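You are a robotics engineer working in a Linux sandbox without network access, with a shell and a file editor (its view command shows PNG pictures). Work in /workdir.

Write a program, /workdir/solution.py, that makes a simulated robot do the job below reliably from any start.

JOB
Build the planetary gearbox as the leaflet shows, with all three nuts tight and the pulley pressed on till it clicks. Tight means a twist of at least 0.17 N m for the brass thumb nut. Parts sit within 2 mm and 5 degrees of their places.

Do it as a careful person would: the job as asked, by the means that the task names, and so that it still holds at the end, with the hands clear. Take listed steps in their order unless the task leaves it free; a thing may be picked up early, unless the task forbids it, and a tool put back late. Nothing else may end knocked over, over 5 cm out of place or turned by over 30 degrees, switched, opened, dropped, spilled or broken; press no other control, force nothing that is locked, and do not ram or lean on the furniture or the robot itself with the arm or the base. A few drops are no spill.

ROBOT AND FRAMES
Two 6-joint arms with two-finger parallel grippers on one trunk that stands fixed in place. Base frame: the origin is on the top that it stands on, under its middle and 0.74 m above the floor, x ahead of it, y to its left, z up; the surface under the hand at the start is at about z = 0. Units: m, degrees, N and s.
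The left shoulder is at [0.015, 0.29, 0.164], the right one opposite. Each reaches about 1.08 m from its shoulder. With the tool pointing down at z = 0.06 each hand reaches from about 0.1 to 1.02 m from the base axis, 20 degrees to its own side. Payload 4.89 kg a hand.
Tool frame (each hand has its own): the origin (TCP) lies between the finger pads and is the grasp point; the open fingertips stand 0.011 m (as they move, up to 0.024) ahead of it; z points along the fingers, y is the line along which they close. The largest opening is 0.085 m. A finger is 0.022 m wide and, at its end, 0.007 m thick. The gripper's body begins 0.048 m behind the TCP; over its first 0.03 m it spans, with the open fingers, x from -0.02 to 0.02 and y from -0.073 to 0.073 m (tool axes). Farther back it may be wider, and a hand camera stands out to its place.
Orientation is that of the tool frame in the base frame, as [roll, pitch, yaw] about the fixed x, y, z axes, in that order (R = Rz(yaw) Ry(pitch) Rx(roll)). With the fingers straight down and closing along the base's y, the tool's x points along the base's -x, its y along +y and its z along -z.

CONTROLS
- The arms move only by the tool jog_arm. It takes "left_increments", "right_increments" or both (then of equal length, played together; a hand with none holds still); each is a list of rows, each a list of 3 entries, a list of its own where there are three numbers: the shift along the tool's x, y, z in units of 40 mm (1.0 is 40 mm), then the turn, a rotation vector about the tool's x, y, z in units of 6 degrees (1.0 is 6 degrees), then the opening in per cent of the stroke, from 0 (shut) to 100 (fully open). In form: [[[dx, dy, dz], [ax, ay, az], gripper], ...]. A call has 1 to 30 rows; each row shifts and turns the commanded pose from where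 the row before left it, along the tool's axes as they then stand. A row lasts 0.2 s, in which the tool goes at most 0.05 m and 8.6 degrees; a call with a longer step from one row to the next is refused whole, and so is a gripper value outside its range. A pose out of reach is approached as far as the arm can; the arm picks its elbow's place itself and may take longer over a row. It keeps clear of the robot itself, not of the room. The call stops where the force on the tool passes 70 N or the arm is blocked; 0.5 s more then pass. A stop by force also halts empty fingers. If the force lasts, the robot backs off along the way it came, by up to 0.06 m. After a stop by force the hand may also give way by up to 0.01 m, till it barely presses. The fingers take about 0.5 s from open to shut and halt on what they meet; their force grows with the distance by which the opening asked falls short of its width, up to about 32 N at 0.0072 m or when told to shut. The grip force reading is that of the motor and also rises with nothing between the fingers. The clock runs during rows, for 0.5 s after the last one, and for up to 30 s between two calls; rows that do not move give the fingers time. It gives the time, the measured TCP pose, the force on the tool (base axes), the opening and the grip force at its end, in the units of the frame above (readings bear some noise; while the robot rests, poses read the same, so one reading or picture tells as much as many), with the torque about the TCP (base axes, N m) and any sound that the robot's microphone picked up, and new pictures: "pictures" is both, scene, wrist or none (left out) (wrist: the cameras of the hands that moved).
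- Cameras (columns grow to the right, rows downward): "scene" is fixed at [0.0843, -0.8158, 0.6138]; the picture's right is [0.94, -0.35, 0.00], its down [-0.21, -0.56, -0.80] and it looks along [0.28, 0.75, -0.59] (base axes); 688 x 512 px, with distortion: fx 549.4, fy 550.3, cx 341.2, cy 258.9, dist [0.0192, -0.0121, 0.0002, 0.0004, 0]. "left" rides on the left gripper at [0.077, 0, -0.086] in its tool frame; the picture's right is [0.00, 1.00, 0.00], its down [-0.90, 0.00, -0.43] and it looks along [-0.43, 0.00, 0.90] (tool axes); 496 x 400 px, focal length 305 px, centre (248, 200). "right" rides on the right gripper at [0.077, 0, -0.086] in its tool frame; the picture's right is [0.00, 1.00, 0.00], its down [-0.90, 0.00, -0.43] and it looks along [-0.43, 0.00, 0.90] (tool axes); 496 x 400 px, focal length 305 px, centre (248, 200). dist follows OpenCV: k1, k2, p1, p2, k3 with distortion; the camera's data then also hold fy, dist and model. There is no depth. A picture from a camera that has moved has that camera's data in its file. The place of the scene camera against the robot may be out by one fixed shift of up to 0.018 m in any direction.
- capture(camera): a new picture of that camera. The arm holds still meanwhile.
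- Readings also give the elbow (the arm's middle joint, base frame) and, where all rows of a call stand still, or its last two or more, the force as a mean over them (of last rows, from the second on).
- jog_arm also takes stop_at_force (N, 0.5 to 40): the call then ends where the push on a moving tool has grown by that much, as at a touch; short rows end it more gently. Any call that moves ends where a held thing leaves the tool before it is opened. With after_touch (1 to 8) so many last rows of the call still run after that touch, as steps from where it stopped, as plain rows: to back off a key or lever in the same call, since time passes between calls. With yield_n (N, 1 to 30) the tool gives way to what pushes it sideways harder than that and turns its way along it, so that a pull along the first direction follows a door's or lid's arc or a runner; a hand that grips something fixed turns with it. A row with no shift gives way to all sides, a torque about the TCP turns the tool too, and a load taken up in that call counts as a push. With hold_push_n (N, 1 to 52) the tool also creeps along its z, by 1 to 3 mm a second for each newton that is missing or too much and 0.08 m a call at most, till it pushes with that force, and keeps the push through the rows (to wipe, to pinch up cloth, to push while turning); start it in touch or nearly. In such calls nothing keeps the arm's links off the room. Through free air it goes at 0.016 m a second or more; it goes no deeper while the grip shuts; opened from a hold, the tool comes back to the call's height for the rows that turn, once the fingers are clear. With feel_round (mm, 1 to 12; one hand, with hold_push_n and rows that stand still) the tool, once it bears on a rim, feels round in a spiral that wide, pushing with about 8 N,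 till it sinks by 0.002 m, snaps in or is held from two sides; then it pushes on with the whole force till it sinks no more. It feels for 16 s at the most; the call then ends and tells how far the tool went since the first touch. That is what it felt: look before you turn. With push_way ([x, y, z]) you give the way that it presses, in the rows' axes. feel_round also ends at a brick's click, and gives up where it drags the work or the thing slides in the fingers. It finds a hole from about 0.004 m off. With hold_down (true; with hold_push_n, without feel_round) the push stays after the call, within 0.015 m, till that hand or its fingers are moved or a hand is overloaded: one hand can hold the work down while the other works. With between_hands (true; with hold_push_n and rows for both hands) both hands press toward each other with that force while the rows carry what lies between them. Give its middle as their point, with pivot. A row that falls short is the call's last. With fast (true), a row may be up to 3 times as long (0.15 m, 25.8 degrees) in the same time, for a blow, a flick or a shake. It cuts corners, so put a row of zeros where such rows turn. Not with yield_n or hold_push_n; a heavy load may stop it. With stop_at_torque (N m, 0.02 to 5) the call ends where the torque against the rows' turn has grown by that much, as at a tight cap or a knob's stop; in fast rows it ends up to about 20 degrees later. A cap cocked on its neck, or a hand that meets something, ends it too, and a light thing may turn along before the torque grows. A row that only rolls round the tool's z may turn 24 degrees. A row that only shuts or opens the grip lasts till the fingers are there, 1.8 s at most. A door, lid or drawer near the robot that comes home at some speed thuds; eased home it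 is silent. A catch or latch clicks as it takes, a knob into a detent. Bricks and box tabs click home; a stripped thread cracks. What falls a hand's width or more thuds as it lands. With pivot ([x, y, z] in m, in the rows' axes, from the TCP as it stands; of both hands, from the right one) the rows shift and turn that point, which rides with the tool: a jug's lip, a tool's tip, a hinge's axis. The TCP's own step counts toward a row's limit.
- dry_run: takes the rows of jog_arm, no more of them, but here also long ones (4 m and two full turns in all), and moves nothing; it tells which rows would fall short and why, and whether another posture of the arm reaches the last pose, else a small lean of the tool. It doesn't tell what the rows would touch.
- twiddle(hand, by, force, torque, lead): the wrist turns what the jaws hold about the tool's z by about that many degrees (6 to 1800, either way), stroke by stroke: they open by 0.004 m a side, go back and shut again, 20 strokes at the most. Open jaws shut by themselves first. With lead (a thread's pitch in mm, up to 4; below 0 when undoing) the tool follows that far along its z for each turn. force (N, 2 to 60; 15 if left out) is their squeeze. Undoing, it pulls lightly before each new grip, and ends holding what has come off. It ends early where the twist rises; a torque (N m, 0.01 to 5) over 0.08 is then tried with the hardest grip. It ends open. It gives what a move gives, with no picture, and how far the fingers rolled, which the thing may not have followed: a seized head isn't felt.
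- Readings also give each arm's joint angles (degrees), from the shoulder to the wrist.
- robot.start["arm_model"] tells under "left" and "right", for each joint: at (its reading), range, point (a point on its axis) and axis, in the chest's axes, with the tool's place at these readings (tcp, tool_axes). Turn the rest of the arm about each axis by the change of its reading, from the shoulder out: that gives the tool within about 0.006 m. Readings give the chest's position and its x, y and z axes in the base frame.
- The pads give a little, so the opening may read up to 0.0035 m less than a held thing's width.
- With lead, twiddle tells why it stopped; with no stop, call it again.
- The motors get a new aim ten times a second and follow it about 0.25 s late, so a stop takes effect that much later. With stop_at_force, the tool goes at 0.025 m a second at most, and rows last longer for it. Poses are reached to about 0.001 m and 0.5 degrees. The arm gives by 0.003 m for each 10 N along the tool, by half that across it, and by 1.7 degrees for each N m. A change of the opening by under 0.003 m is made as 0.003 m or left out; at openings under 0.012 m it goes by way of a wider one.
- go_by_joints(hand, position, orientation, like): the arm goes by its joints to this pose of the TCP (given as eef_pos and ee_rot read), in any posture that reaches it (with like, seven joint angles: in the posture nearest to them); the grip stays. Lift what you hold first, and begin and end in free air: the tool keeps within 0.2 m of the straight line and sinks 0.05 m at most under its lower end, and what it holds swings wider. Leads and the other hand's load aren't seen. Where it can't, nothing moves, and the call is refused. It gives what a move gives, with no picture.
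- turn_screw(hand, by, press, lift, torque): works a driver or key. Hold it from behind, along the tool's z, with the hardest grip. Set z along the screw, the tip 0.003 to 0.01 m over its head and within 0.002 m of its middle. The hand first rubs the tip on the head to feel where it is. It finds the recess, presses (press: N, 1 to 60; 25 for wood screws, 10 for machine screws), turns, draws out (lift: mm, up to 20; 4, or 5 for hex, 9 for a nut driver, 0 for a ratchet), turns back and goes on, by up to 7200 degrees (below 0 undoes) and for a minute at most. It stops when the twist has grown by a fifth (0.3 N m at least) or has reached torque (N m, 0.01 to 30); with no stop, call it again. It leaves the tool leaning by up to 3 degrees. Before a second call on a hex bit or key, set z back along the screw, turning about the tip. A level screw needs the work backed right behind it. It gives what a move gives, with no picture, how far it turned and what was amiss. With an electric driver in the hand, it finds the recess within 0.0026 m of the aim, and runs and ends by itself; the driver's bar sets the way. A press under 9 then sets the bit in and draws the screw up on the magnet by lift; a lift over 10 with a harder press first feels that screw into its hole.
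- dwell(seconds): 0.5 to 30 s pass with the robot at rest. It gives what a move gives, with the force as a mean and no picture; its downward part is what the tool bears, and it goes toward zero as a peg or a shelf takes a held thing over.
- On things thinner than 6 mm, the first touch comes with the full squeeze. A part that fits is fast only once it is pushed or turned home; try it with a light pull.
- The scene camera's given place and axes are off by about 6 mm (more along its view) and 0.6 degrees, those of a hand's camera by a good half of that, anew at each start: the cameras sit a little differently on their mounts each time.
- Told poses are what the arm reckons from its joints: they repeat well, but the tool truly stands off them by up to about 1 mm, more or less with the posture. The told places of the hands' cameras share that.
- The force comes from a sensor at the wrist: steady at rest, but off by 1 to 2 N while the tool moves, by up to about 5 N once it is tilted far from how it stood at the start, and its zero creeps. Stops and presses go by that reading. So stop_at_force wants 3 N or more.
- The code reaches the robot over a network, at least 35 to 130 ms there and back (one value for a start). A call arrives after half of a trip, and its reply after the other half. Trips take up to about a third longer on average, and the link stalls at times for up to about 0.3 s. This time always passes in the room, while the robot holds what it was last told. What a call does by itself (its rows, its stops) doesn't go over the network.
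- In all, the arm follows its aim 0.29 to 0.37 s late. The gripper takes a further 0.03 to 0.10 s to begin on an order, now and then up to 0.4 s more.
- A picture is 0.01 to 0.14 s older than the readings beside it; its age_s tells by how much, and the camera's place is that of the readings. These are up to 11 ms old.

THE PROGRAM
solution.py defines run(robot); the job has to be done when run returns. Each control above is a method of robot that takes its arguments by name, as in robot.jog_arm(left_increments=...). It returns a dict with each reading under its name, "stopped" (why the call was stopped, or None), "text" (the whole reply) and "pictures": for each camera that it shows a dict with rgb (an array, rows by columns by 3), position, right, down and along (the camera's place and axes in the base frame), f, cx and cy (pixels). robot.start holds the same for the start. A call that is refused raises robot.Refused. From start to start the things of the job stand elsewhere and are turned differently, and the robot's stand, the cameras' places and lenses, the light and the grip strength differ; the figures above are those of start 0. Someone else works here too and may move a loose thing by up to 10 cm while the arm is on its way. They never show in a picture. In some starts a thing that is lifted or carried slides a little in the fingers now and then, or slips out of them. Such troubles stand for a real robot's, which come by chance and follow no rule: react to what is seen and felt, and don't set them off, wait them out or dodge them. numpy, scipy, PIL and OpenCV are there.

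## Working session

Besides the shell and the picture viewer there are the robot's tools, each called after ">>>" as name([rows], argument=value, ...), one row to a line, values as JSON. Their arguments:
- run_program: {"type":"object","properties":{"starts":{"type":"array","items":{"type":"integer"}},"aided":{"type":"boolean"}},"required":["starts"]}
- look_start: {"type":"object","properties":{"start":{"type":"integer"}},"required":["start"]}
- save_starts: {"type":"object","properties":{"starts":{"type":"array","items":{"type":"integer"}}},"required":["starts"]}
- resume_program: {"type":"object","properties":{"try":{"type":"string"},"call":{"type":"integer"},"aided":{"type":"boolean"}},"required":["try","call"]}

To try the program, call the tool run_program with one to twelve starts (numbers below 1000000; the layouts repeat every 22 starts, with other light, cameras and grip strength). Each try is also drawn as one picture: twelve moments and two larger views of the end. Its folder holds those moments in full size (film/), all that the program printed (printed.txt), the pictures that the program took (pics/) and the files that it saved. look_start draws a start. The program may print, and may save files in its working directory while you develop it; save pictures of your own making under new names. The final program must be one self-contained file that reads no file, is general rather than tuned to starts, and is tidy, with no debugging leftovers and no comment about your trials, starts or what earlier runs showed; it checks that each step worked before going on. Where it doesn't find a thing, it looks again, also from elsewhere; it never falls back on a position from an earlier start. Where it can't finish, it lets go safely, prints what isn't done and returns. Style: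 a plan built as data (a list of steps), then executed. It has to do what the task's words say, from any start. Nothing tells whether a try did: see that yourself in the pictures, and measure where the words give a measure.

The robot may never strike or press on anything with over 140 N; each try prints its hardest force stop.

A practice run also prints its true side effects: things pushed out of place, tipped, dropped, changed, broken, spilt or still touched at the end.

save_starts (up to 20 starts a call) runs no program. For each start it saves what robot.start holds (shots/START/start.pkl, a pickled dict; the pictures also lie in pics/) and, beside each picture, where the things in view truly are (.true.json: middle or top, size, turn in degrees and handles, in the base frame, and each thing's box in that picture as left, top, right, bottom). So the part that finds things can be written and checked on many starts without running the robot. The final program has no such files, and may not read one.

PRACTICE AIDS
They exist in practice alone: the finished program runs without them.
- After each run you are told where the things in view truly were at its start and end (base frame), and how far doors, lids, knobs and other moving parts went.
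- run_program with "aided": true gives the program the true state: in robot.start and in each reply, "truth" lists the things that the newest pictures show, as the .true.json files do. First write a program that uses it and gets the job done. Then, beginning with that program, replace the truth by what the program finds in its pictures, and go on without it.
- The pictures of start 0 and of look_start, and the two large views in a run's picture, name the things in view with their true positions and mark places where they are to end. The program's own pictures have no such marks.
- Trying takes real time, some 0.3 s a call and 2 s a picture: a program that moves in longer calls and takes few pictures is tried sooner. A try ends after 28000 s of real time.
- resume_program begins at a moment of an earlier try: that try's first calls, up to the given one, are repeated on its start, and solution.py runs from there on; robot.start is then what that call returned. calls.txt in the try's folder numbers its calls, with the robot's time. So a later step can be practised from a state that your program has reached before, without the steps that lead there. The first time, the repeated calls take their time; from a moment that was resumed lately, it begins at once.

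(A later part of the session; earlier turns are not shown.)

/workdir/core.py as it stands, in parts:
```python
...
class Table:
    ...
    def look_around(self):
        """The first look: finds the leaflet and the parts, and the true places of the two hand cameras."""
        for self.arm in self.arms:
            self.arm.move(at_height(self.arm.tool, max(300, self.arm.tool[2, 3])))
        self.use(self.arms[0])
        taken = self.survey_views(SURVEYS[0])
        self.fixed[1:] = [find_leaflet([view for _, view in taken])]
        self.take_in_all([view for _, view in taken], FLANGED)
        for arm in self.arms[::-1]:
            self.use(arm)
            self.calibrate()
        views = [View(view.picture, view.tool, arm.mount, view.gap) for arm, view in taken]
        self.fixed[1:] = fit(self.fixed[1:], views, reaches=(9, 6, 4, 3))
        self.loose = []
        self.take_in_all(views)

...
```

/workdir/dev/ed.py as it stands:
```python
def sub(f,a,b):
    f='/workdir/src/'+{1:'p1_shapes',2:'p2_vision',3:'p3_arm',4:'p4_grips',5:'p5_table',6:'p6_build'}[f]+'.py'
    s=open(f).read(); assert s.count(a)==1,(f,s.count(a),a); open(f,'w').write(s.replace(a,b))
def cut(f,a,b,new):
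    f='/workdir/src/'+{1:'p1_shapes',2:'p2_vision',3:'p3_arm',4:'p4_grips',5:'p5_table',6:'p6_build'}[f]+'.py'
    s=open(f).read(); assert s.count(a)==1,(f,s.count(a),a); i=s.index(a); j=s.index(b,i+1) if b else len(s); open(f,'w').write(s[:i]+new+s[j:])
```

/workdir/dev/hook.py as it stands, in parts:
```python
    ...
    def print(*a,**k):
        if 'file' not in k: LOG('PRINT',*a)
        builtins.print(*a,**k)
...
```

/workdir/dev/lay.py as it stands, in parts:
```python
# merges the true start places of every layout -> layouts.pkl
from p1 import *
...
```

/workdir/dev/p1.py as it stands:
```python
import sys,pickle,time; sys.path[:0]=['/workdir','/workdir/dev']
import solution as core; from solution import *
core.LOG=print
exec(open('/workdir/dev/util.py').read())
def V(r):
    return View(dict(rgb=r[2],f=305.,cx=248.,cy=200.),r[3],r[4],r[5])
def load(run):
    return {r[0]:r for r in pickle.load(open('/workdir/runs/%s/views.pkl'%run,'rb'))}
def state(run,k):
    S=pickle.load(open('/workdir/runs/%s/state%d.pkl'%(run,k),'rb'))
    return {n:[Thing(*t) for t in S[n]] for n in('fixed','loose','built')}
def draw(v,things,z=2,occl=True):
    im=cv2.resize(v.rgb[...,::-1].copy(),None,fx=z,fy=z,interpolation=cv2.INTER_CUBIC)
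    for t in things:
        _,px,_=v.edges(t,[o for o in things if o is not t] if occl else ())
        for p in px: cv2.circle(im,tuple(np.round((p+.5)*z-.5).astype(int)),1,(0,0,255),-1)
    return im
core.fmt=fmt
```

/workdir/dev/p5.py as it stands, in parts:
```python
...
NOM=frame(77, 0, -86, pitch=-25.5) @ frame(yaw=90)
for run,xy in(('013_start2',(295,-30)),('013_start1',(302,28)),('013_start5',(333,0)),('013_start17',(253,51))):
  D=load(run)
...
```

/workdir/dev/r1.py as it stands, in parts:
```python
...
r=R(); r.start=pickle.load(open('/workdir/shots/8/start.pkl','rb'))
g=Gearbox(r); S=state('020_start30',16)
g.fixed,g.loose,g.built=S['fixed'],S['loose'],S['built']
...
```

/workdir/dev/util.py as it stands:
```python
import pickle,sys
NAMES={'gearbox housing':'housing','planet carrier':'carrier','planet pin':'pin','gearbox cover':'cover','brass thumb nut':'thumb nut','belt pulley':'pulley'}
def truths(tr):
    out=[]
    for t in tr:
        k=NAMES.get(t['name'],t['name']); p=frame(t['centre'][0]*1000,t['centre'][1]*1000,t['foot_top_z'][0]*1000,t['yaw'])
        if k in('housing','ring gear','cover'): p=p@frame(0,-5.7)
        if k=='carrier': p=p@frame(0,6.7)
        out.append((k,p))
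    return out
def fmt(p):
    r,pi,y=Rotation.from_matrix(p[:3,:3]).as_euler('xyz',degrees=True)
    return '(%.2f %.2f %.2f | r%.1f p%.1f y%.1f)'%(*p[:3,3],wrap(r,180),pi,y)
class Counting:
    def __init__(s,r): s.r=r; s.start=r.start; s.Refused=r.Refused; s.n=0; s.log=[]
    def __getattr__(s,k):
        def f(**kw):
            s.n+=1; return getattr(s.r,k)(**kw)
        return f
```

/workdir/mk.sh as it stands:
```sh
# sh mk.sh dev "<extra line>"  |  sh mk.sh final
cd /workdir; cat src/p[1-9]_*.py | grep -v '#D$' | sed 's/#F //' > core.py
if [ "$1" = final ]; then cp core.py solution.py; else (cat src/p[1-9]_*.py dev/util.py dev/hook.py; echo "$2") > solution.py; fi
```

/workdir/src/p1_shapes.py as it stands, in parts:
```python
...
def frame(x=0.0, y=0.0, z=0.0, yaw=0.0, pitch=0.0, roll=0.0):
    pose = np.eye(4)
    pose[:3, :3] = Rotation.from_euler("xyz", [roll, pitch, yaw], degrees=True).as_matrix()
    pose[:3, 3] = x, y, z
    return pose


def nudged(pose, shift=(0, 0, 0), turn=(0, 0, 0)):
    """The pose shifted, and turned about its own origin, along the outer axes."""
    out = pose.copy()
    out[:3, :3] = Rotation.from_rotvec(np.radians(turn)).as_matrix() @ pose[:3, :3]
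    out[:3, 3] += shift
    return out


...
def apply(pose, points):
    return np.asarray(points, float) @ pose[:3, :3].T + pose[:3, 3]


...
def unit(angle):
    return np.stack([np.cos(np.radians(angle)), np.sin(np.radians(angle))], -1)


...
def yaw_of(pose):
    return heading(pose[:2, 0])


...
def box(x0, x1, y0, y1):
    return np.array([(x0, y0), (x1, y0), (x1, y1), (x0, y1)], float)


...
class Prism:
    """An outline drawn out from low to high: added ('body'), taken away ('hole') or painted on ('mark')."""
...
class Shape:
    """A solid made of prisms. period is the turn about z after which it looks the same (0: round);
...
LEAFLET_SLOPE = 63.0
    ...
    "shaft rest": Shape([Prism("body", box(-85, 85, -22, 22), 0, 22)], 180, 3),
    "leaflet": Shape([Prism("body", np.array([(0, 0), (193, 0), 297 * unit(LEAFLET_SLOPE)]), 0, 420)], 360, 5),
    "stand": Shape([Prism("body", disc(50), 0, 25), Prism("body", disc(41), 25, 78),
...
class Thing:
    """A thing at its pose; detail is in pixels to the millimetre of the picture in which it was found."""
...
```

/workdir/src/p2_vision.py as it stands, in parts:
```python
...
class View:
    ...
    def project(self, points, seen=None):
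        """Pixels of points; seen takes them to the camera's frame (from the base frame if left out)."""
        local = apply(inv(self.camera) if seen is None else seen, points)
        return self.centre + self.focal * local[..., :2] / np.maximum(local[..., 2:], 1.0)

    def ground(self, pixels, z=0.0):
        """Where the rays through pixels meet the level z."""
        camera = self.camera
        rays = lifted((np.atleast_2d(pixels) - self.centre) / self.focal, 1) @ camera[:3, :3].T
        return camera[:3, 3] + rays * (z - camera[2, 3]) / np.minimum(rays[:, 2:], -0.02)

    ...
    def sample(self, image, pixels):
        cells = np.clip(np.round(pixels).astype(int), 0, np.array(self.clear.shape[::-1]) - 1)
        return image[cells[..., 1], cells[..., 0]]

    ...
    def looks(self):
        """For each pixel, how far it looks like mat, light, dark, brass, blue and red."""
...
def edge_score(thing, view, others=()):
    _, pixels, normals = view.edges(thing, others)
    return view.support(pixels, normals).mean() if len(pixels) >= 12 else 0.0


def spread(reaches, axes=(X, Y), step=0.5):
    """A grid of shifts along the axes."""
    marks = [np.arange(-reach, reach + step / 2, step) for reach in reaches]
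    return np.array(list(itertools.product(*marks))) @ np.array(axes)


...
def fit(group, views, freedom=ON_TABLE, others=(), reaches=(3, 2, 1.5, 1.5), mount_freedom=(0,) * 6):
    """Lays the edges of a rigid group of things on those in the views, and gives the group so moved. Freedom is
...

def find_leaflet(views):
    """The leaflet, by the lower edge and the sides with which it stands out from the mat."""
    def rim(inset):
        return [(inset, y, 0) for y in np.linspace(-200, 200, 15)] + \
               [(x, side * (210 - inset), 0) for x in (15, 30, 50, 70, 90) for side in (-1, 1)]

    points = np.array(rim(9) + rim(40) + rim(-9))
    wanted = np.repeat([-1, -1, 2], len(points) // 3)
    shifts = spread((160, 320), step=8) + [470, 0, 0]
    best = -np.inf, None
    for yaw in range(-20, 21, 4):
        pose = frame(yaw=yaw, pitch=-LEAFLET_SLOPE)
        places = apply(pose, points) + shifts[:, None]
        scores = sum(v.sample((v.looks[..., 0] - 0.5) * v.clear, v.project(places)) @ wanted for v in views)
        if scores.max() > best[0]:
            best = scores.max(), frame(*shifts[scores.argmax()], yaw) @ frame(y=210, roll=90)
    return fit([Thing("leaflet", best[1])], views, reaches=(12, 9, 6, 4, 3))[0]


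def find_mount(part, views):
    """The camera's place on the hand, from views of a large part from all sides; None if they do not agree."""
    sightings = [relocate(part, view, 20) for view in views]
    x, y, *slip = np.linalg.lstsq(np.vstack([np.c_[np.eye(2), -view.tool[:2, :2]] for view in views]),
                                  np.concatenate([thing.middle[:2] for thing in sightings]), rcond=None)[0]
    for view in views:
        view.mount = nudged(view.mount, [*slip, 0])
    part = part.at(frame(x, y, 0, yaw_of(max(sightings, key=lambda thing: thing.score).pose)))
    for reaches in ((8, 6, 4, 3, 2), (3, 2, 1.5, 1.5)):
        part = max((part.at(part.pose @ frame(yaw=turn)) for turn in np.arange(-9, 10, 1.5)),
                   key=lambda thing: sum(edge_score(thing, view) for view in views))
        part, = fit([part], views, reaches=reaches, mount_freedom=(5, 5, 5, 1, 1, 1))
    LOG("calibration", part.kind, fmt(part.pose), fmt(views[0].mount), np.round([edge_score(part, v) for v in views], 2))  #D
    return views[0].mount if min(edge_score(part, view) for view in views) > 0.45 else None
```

View /workdir/v/a.png

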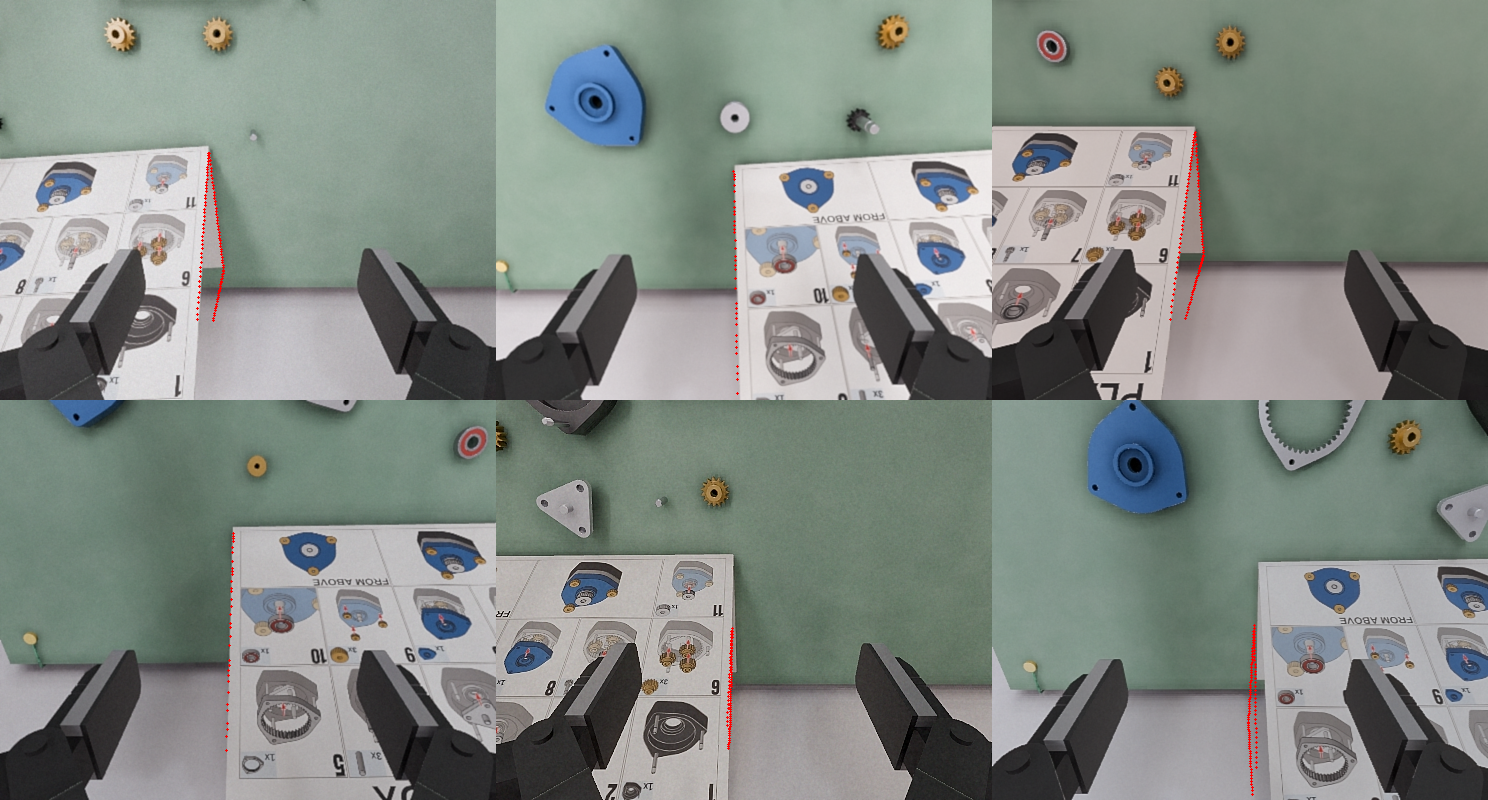

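```bash
cd /workdir/dev; python3 - <<'E'
from ed import *
sub(1,'''Shape([Prism("body", np.array([(0, 0), (193, 0), 297 * unit(LEAFLET_SLOPE)]), 0, 420)], 360, 5),''','''Shape([Prism("body", box(0, 297, -210, 210), -1, 0)], 360, 5),
    "leaflet foot": Shape([Prism("body", box(3, 193, -210, 210), 0, 1)], 360, 8),''')
sub(2,'''            best = scores.max(), frame(*shifts[scores.argmax()], yaw) @ frame(y=210, roll=90)
    return fit([Thing("leaflet", best[1])], views, reaches=(12, 9, 6, 4, 3))[0]
''','''            best = scores.max(), nudged(pose, shifts[scores.argmax()])
    return fit([Thing("leaflet", best[1]), Thing("leaflet foot", best[1] @ frame(pitch=LEAFLET_SLOPE))], views,
               reaches=(12, 9, 6, 4, 3))
''')
sub(2,'"""The leaflet, by the lower edge','"""The leaflet and its foot, by the lower edge')
sub(5,'self.fixed[1:] = [find_leaflet([view for _, view in taken])]','self.fixed[1:] = find_leaflet([view for _, view in taken])')
E
cd ..; sh mk.sh dev ""; cd dev; cat > r2.py <<'E'
from p1 import *
import glob
ims=[]
for run in ('020_start30','020_start11','020_start4','020_start9','020_start10','020_start7','017_start14','016_start21','020_start0','020_start37','017_start16','016_start13','016_start6'):
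    L=load(run); ks=list(L)[:6]; S=pickle.load(open('/workdir/runs/%s/state0.pkl'%run,'rb'))
    vs=[V(L[k][:4]+(S[L[k][1]][0],)+L[k][5:]) for k in ks]
    lf=find_leaflet(vs); lf=fit(lf,vs,reaches=(9,6,4,3)); c=apply(lf[1].pose,[96.5,0,0]); print(run,c.round(),round(yaw_of(lf[0].pose),1),round(edge_score(lf[0],vs[0]),2),round(edge_score(lf[0],vs[3]),2))
    if len(ims)<6: ims+=[draw(vs[0],lf,1),draw(vs[3],lf,1)]
cv2.imwrite('../v/a.png',np.vstack([np.hstack(ims[:3]),np.hstack(ims[3:])]))
E
python3 r2.py
```

```text
020_start30 [610. -27.   0.] 3.4 0.61 0.76
020_start11 [573. -38.  -0.] 0.1 0.82 0.85
020_start4 [630.   0.  -0.] 4.9 0.29 0.19
020_start9 [610. -54.  -0.] 1.1 0.7 0.67
020_start10 [611.  74.   0.] -2.7 0.85 0.78
020_start7 [612. -13.  -0.] -1.2 0.82 0.77
017_start14 [615. 127.  -0.] -1.2 0.7 0.43
016_start21 [540. 107.  -0.] 0.0 0.82 0.6
020_start0 [591. -62.  -0.] -1.2 0.65 0.62
020_start37 [622.  71.  -0.] 1.4 0.76 0.47
017_start16 [605.  53.   0.] -4.9 0.92 0.57
016_start13 [602. -36.  -0.] -0.5 0.89 0.31
016_start6 [538. 116.  -0.] -0.9 0.74 0.35
```

View /workdir/v/a.png

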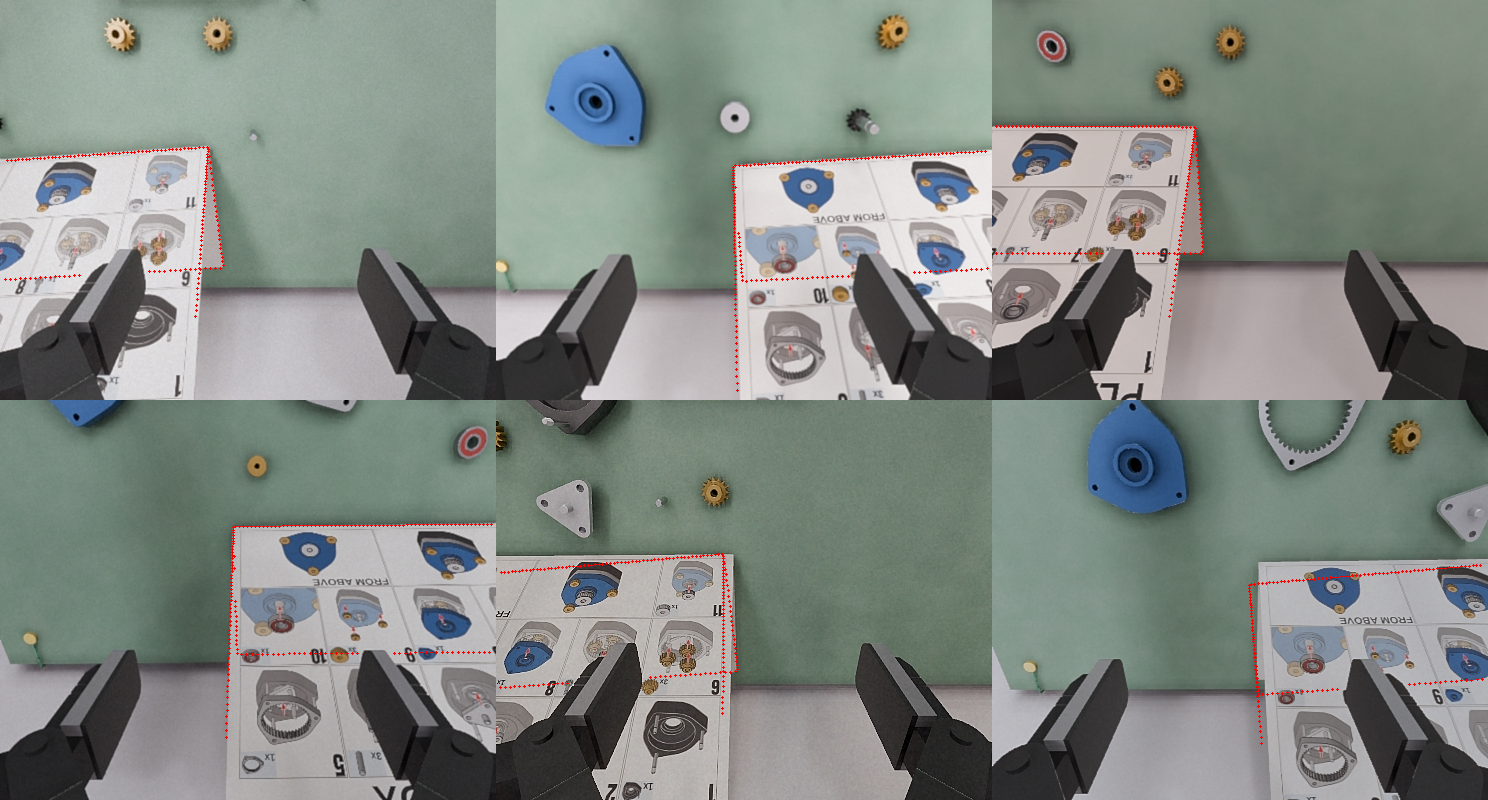

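```bash
cd /workdir/dev; cat > r2.py <<'E'
from p1 import *
ims=[]
for run in ('020_start4','016_start13'):
    L=load(run); ks=list(L)[:6]; S=pickle.load(open('/workdir/runs/%s/state0.pkl'%run,'rb'))
    vs=[V(L[k][:4]+(S[L[k][1]][0],)+L[k][5:]) for k in ks]
    for v in (vs[0],vs[1],vs[3]): ims.append(np.uint8(np.dstack([v.looks[...,0]*255]*3).clip(0,255)))
cv2.imwrite('../v/a.png',cv2.resize(np.vstack([np.hstack(ims[:3]),np.hstack(ims[3:])]),None,fx=.7,fy=.7))
E
python3 r2.py
```

```text
(no output)
```

View /workdir/v/a.png

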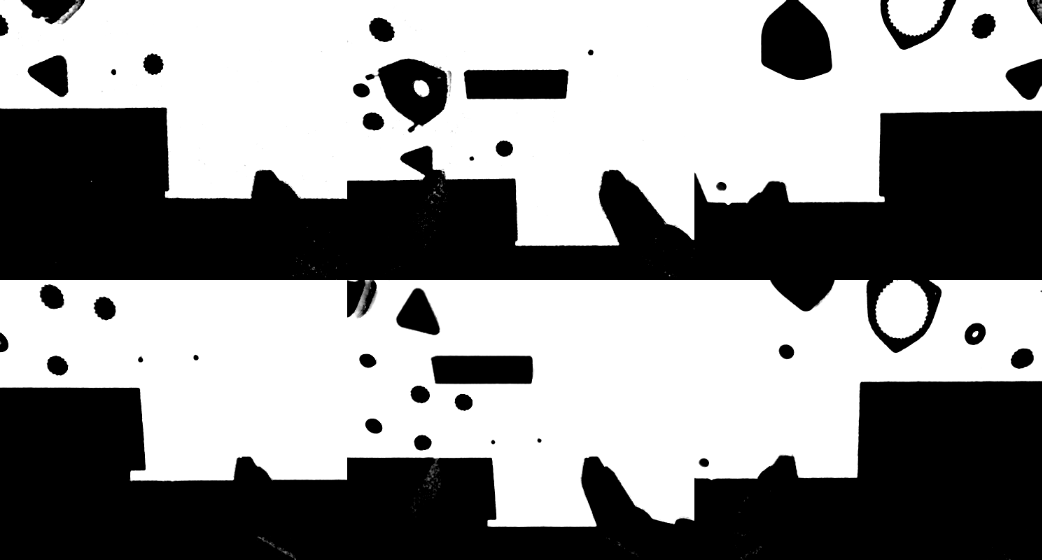

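```bash
cd /workdir/dev; python3 - <<'E'
from ed import *
cut(2,'def find_leaflet(views):','def find_mount','''def find_leaflet(views):
    """The leaflet and its foot, by the lower edge and the sides with which it stands out from the mat."""
    def rim(inset):
        return [(inset, y, 0) for y in np.linspace(-200, 200, 15)] + \\
               [(x, side * (210 - inset), 0) for x in (15, 30, 50, 70, 90) for side in (-1, 1)]

    points = np.array(rim(7) + rim(40) + rim(-7))
    wanted = np.repeat([-1, -1, 1], len(points) // 3)
    shifts = spread((160, 320), step=7) + [470, 0, 0]
    best = -np.inf, None
    for yaw in range(-20, 21, 2):
        pose = frame(yaw=yaw, pitch=-LEAFLET_SLOPE)
        places = apply(pose, points) + shifts[:, None]
        votes = np.hstack([v.sample((v.looks[..., 0] - 0.5) * v.clear, v.project(places)) * wanted for v in views])
        scores = np.minimum(votes, 4 * votes).sum(1)
        if scores.max() > best[0]:
            best = scores.max(), nudged(pose, shifts[scores.argmax()])
    sheet, = fit([Thing("leaflet", best[1])], views, reaches=(9, 6, 4, 3))
    return sheet, Thing("leaflet foot", sheet.pose @ frame(pitch=LEAFLET_SLOPE))


''')
sub(5,'self.fixed[1:] = fit(self.fixed[1:], views, reaches=(9, 6, 4, 3))','self.fixed[1:] = find_leaflet(views)')
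E
cd ..; sh mk.sh dev ""; cd dev; cat > r2.py <<'E'
from p1 import *
import glob
LAY=pickle.load(open('layouts.pkl','rb'))
for run in ('020_start30','020_start11','020_start4','020_start9','020_start10','020_start7','017_start14','016_start21','020_start0','020_start37','017_start16','016_start13','016_start6','015_start2','015_start3','015_start17','014_start1','013_start5'):
  try:
    L=load(run); ks=list(L)[:6]; S=pickle.load(open('/workdir/runs/%s/state0.pkl'%run,'rb'))
    vs=[V(L[k][:4]+(S[L[k][1]][0],)+L[k][5:]) for k in ks]; t=time.time()
    lf=find_leaflet(vs); c=apply(lf[1].pose,[96.5,0,0]); n=int(run.split('start')[1])%22
    print(run,c.round(),round(yaw_of(lf[0].pose),1),round(edge_score(lf[0],vs[0]),2),round(edge_score(lf[0],vs[3]),2),'%.1fs'%(time.time()-t),[(t['centre'],t['yaw']) for t in LAY[n] if 'leaflet' in t['k']])
  except Exception as e: print(run,repr(e))
E
python3 r2.py
```

```text
020_start30 [610. -28.   0.] 3.4 0.56 0.71 2.8s []
020_start11 [573. -38.  -0.] 0.0 0.81 0.84 2.7s [([0.571, -0.038, 0.133], -90.0)]
020_start4 [625.   7.  -0.] 3.6 0.43 0.33 2.9s []
020_start9 [610. -53.  -0.] 1.2 0.7 0.62 2.6s []
020_start10 [611.  74.   0.] -2.7 0.85 0.77 2.7s [([0.609, 0.075, 0.133], -93.0)]
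020_start7 [612. -12.  -0.] -1.2 0.86 0.79 2.3s [([0.61, -0.011, 0.133], -91.0)]
017_start14 [615. 125.   0.] -1.3 0.8 0.62 2.2s [([0.613, 0.123, 0.133], -91.0)]
016_start21 [540. 108.  -0.] -0.1 0.83 0.56 2.3s [([0.538, 0.108, 0.133], -90.0)]
020_start0 [591. -62.  -0.] -1.3 0.67 0.6 2.9s [([0.592, -0.062, 0.133], -90.0)]
020_start37 [622.  72.   0.] 1.5 0.88 0.52 2.7s []
017_start16 [605.  53.   0.] -4.9 0.92 0.58 2.6s []
016_start13 [602. -36.  -0.] -0.5 0.89 0.29 3.0s []
016_start6 [538. 117.  -0.] -0.8 0.76 0.33 2.6s [([0.536, 0.118, 0.133], -91.0)]
015_start2 [602. -84.  -0.] -0.3 0.77 0.74 2.3s []
015_start3 [616. -20.  -0.] 0.8 0.51 0.5 2.4s []
015_start17 [611.  60.   0.] -3.1 0.78 0.46 2.6s []
014_start1 FileNotFoundError(2, 'No such file or directory')
013_start5 [608.  95.   0.] 1.8 0.85 0.62 2.4s []
```

```bash
cd /workdir/dev; grep calibration ../runs/020_start4/log.txt; cat > r2.py <<'E'
from p1 import *
ims=[]
for run in ('020_start4',):
    L=load(run); ks=list(L)[:6]; S=pickle.load(open('/workdir/runs/%s/state0.pkl'%run,'rb'))
    vs=[V(L[k][:4]+(S[L[k][1]][0],)+L[k][5:]) for k in ks]
    lf=find_leaflet(vs)
    for v in vs: print(fmt(v.tool))
    print(vs[0].ground([[10,154],[238,154]]).round(), vs[3].ground([[267,161],[490,158]]).round())
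    ims=[draw(v,lf[:1],1) for v in vs]
cv2.imwrite('../v/a.png',np.vstack([np.hstack(ims[:3]),np.hstack(ims[3:])]))
E
python3 r2.py
```

```text
[14 51s 51r] calibration housing (316.97 51.23 0.00 | r0.0 p0.0 y26.9) (77.26 1.13 -81.18 | r-25.7 p0.1 y90.1) [0.67 0.65 0.66 0.67]
[19 78s 71r] calibration housing (317.68 51.40 0.00 | r0.0 p0.0 y26.9) (73.93 -1.12 -85.23 | r-25.9 p-0.2 y90.2) [0.62 0.63 0.62 0.66]
(469.90 230.80 299.60 | r0.0 p0.0 y-179.9)
(309.50 229.60 299.90 | r-0.1 p0.0 y179.7)
(140.10 170.40 300.20 | r-0.1 p0.0 y-179.7)
(471.00 -230.20 298.00 | r0.2 p-0.2 y179.8)
(310.30 -230.00 299.30 | r0.2 p0.1 y-179.7)
(139.60 -169.90 299.90 | r0.0 p0.2 y179.7)
[[517. -84.   0.]
 [517. 215.   0.]] [[ 520. -204.    0.]
 [ 517.   84.    0.]]
```

View /workdir/v/a.png

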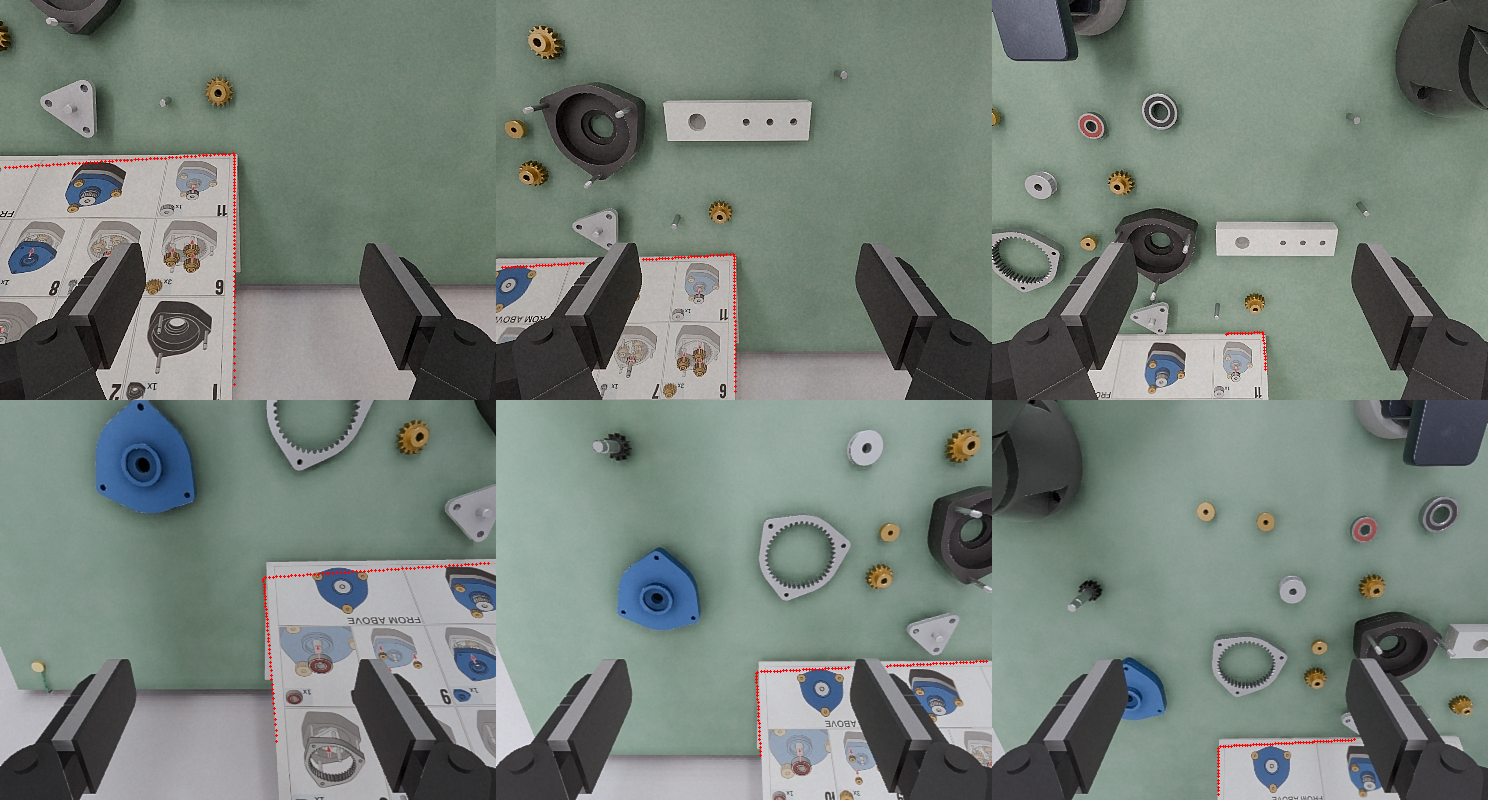

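```bash
cd /workdir/dev; python3 - <<'E'
from ed import *
cut(2,'''    points = np.array(rim(7)''','def find_mount','''    sheet = frame(470, pitch=-LEAFLET_SLOPE)
    for reaches, step, turns in (((160, 320), 8, range(-20, 21, 2)), ((12, 12), 2, np.arange(-3, 3.1, 0.5))):
        points, shifts = np.array(rim(step) + rim(40) + rim(-step)), spread(reaches, step=step)
        wanted, rated = np.repeat([-1, -1, 1], len(points) // 3), []
        for turn in turns:
            pose = nudged(sheet, turn=turn * Z)
            places = apply(pose, points) + shifts[:, None]
            votes = np.hstack([v.sample((v.looks[..., 0] - 0.5) * v.clear, v.project(places)) * wanted for v in views])
            scores = np.minimum(votes, 4 * votes).sum(1)
            rated.append((scores.max(), nudged(pose, shifts[scores.argmax()])))
        sheet = max(rated, key=lambda r: r[0])[1]
    return Thing("leaflet", sheet), Thing("leaflet foot", sheet @ frame(pitch=LEAFLET_SLOPE))


''')
E
cd ..; sh mk.sh dev ""; cd dev; cat > r2.py <<'E'
from p1 import *
import glob
LAY=pickle.load(open('layouts.pkl','rb'))
for run in ('020_start30','020_start11','020_start4','020_start9','020_start10','020_start7','017_start14','016_start21','020_start0','020_start37','017_start16','016_start13','016_start6','015_start2','015_start3','015_start17','013_start5'):
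    L=load(run); ks=list(L)[:6]; S=pickle.load(open('/workdir/runs/%s/state0.pkl'%run,'rb'))
    vs=[V(L[k][:4]+(S[L[k][1]][0],)+L[k][5:]) for k in ks]; t=time.time()
    lf=find_leaflet(vs); c=apply(lf[1].pose,[96.5,0,0]); n=int(run.split('start')[1])%22
    print(run,c.round(),round(yaw_of(lf[0].pose),1),'%.1fs'%(time.time()-t),[(t['centre'],t['yaw']) for t in LAY[n] if 'leaflet' in t['k']])
E
python3 r2.py
```

```text
020_start30 [608. -26.  -0.] 3.5 2.1s []
020_start11 [572. -37.  -0.] 0.5 1.9s [([0.571, -0.038, 0.133], -90.0)]
020_start4 [614.   5.  -0.] 0.5 1.9s []
020_start9 [606. -55.  -0.] 0.5 2.1s []
020_start10 [610.  77.  -0.] -3.0 1.9s [([0.609, 0.075, 0.133], -93.0)]
020_start7 [610.  -8.  -0.] -1.0 1.9s [([0.61, -0.011, 0.133], -91.0)]
017_start14 [612. 125.  -0.] -1.5 1.7s [([0.613, 0.123, 0.133], -91.0)]
016_start21 [540. 111.  -0.] -0.5 1.8s [([0.538, 0.108, 0.133], -90.0)]
020_start0 [592. -65.  -0.] -0.5 2.0s [([0.592, -0.062, 0.133], -90.0)]
020_start37 [618.  76.  -0.] 1.0 2.0s []
017_start16 [604.  56.  -0.] -5.0 1.8s []
016_start13 [602. -40.  -0.] 0.0 1.9s []
016_start6 [536. 120.  -0.] -1.0 1.8s [([0.536, 0.118, 0.133], -91.0)]
015_start2 [602. -84.  -0.] 0.0 1.8s []
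015_start3 [614. -10.  -0.] 1.0 1.9s []
015_start17 [608.  61.  -0.] -4.0 2.2s []
013_start5 [606.  97.  -0.] 2.0 2.3s []
```

```bash
cd /workdir/dev; cat > r2.py <<'E'
from p1 import *
for run in ('020_start30','020_start11','020_start4','020_start9','020_start10','020_start7','017_start14','016_start21','020_start0','020_start37','017_start16','016_start13','016_start6','015_start2','015_start3','015_start17','013_start5'):
    L=load(run); ks=list(L)[:6]; S=pickle.load(open('/workdir/runs/%s/state0.pkl'%run,'rb'))
    o=[]
    for k,col in ((ks[0],470),(ks[3],60)):
        v=V(L[k][:4]+(S[L[k][1]][0],)+L[k][5:]); m=v.looks[:330,col,0]>.5; r=np.flatnonzero(m).max(); o.append(v.ground([col,r])[0,:2].round())
    print(run,*o)
E
python3 r2.py
```

```text
020_start30 [732. 585.] [ 733. -530.]
020_start11 [682. 577.] [ 685. -521.]
020_start4 [733. 586.] [ 733. -531.]
020_start9 [732. 587.] [ 736. -540.]
020_start10 [730. 586.] [ 733. -535.]
020_start7 [731. 590.] [ 733. -536.]
017_start14 [730. 595.] [ 736. -532.]
016_start21 [682. 574.] [ 591. -499.]
020_start0 [734. 592.] [ 726. -541.]
020_start37 [729. 593.] [ 735. -531.]
017_start16 [729. 597.] [ 735. -534.]
016_start13 [733. 607.] [ 732. -545.]
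016_start6 [680. 571.] [ 681. -523.]
015_start2 [730. 588.] [ 721. -526.]
015_start3 [732. 588.] [ 734. -533.]
015_start17 [732. 598.] [ 730. -532.]
013_start5 [730. 601.] [ 732. -537.]
```

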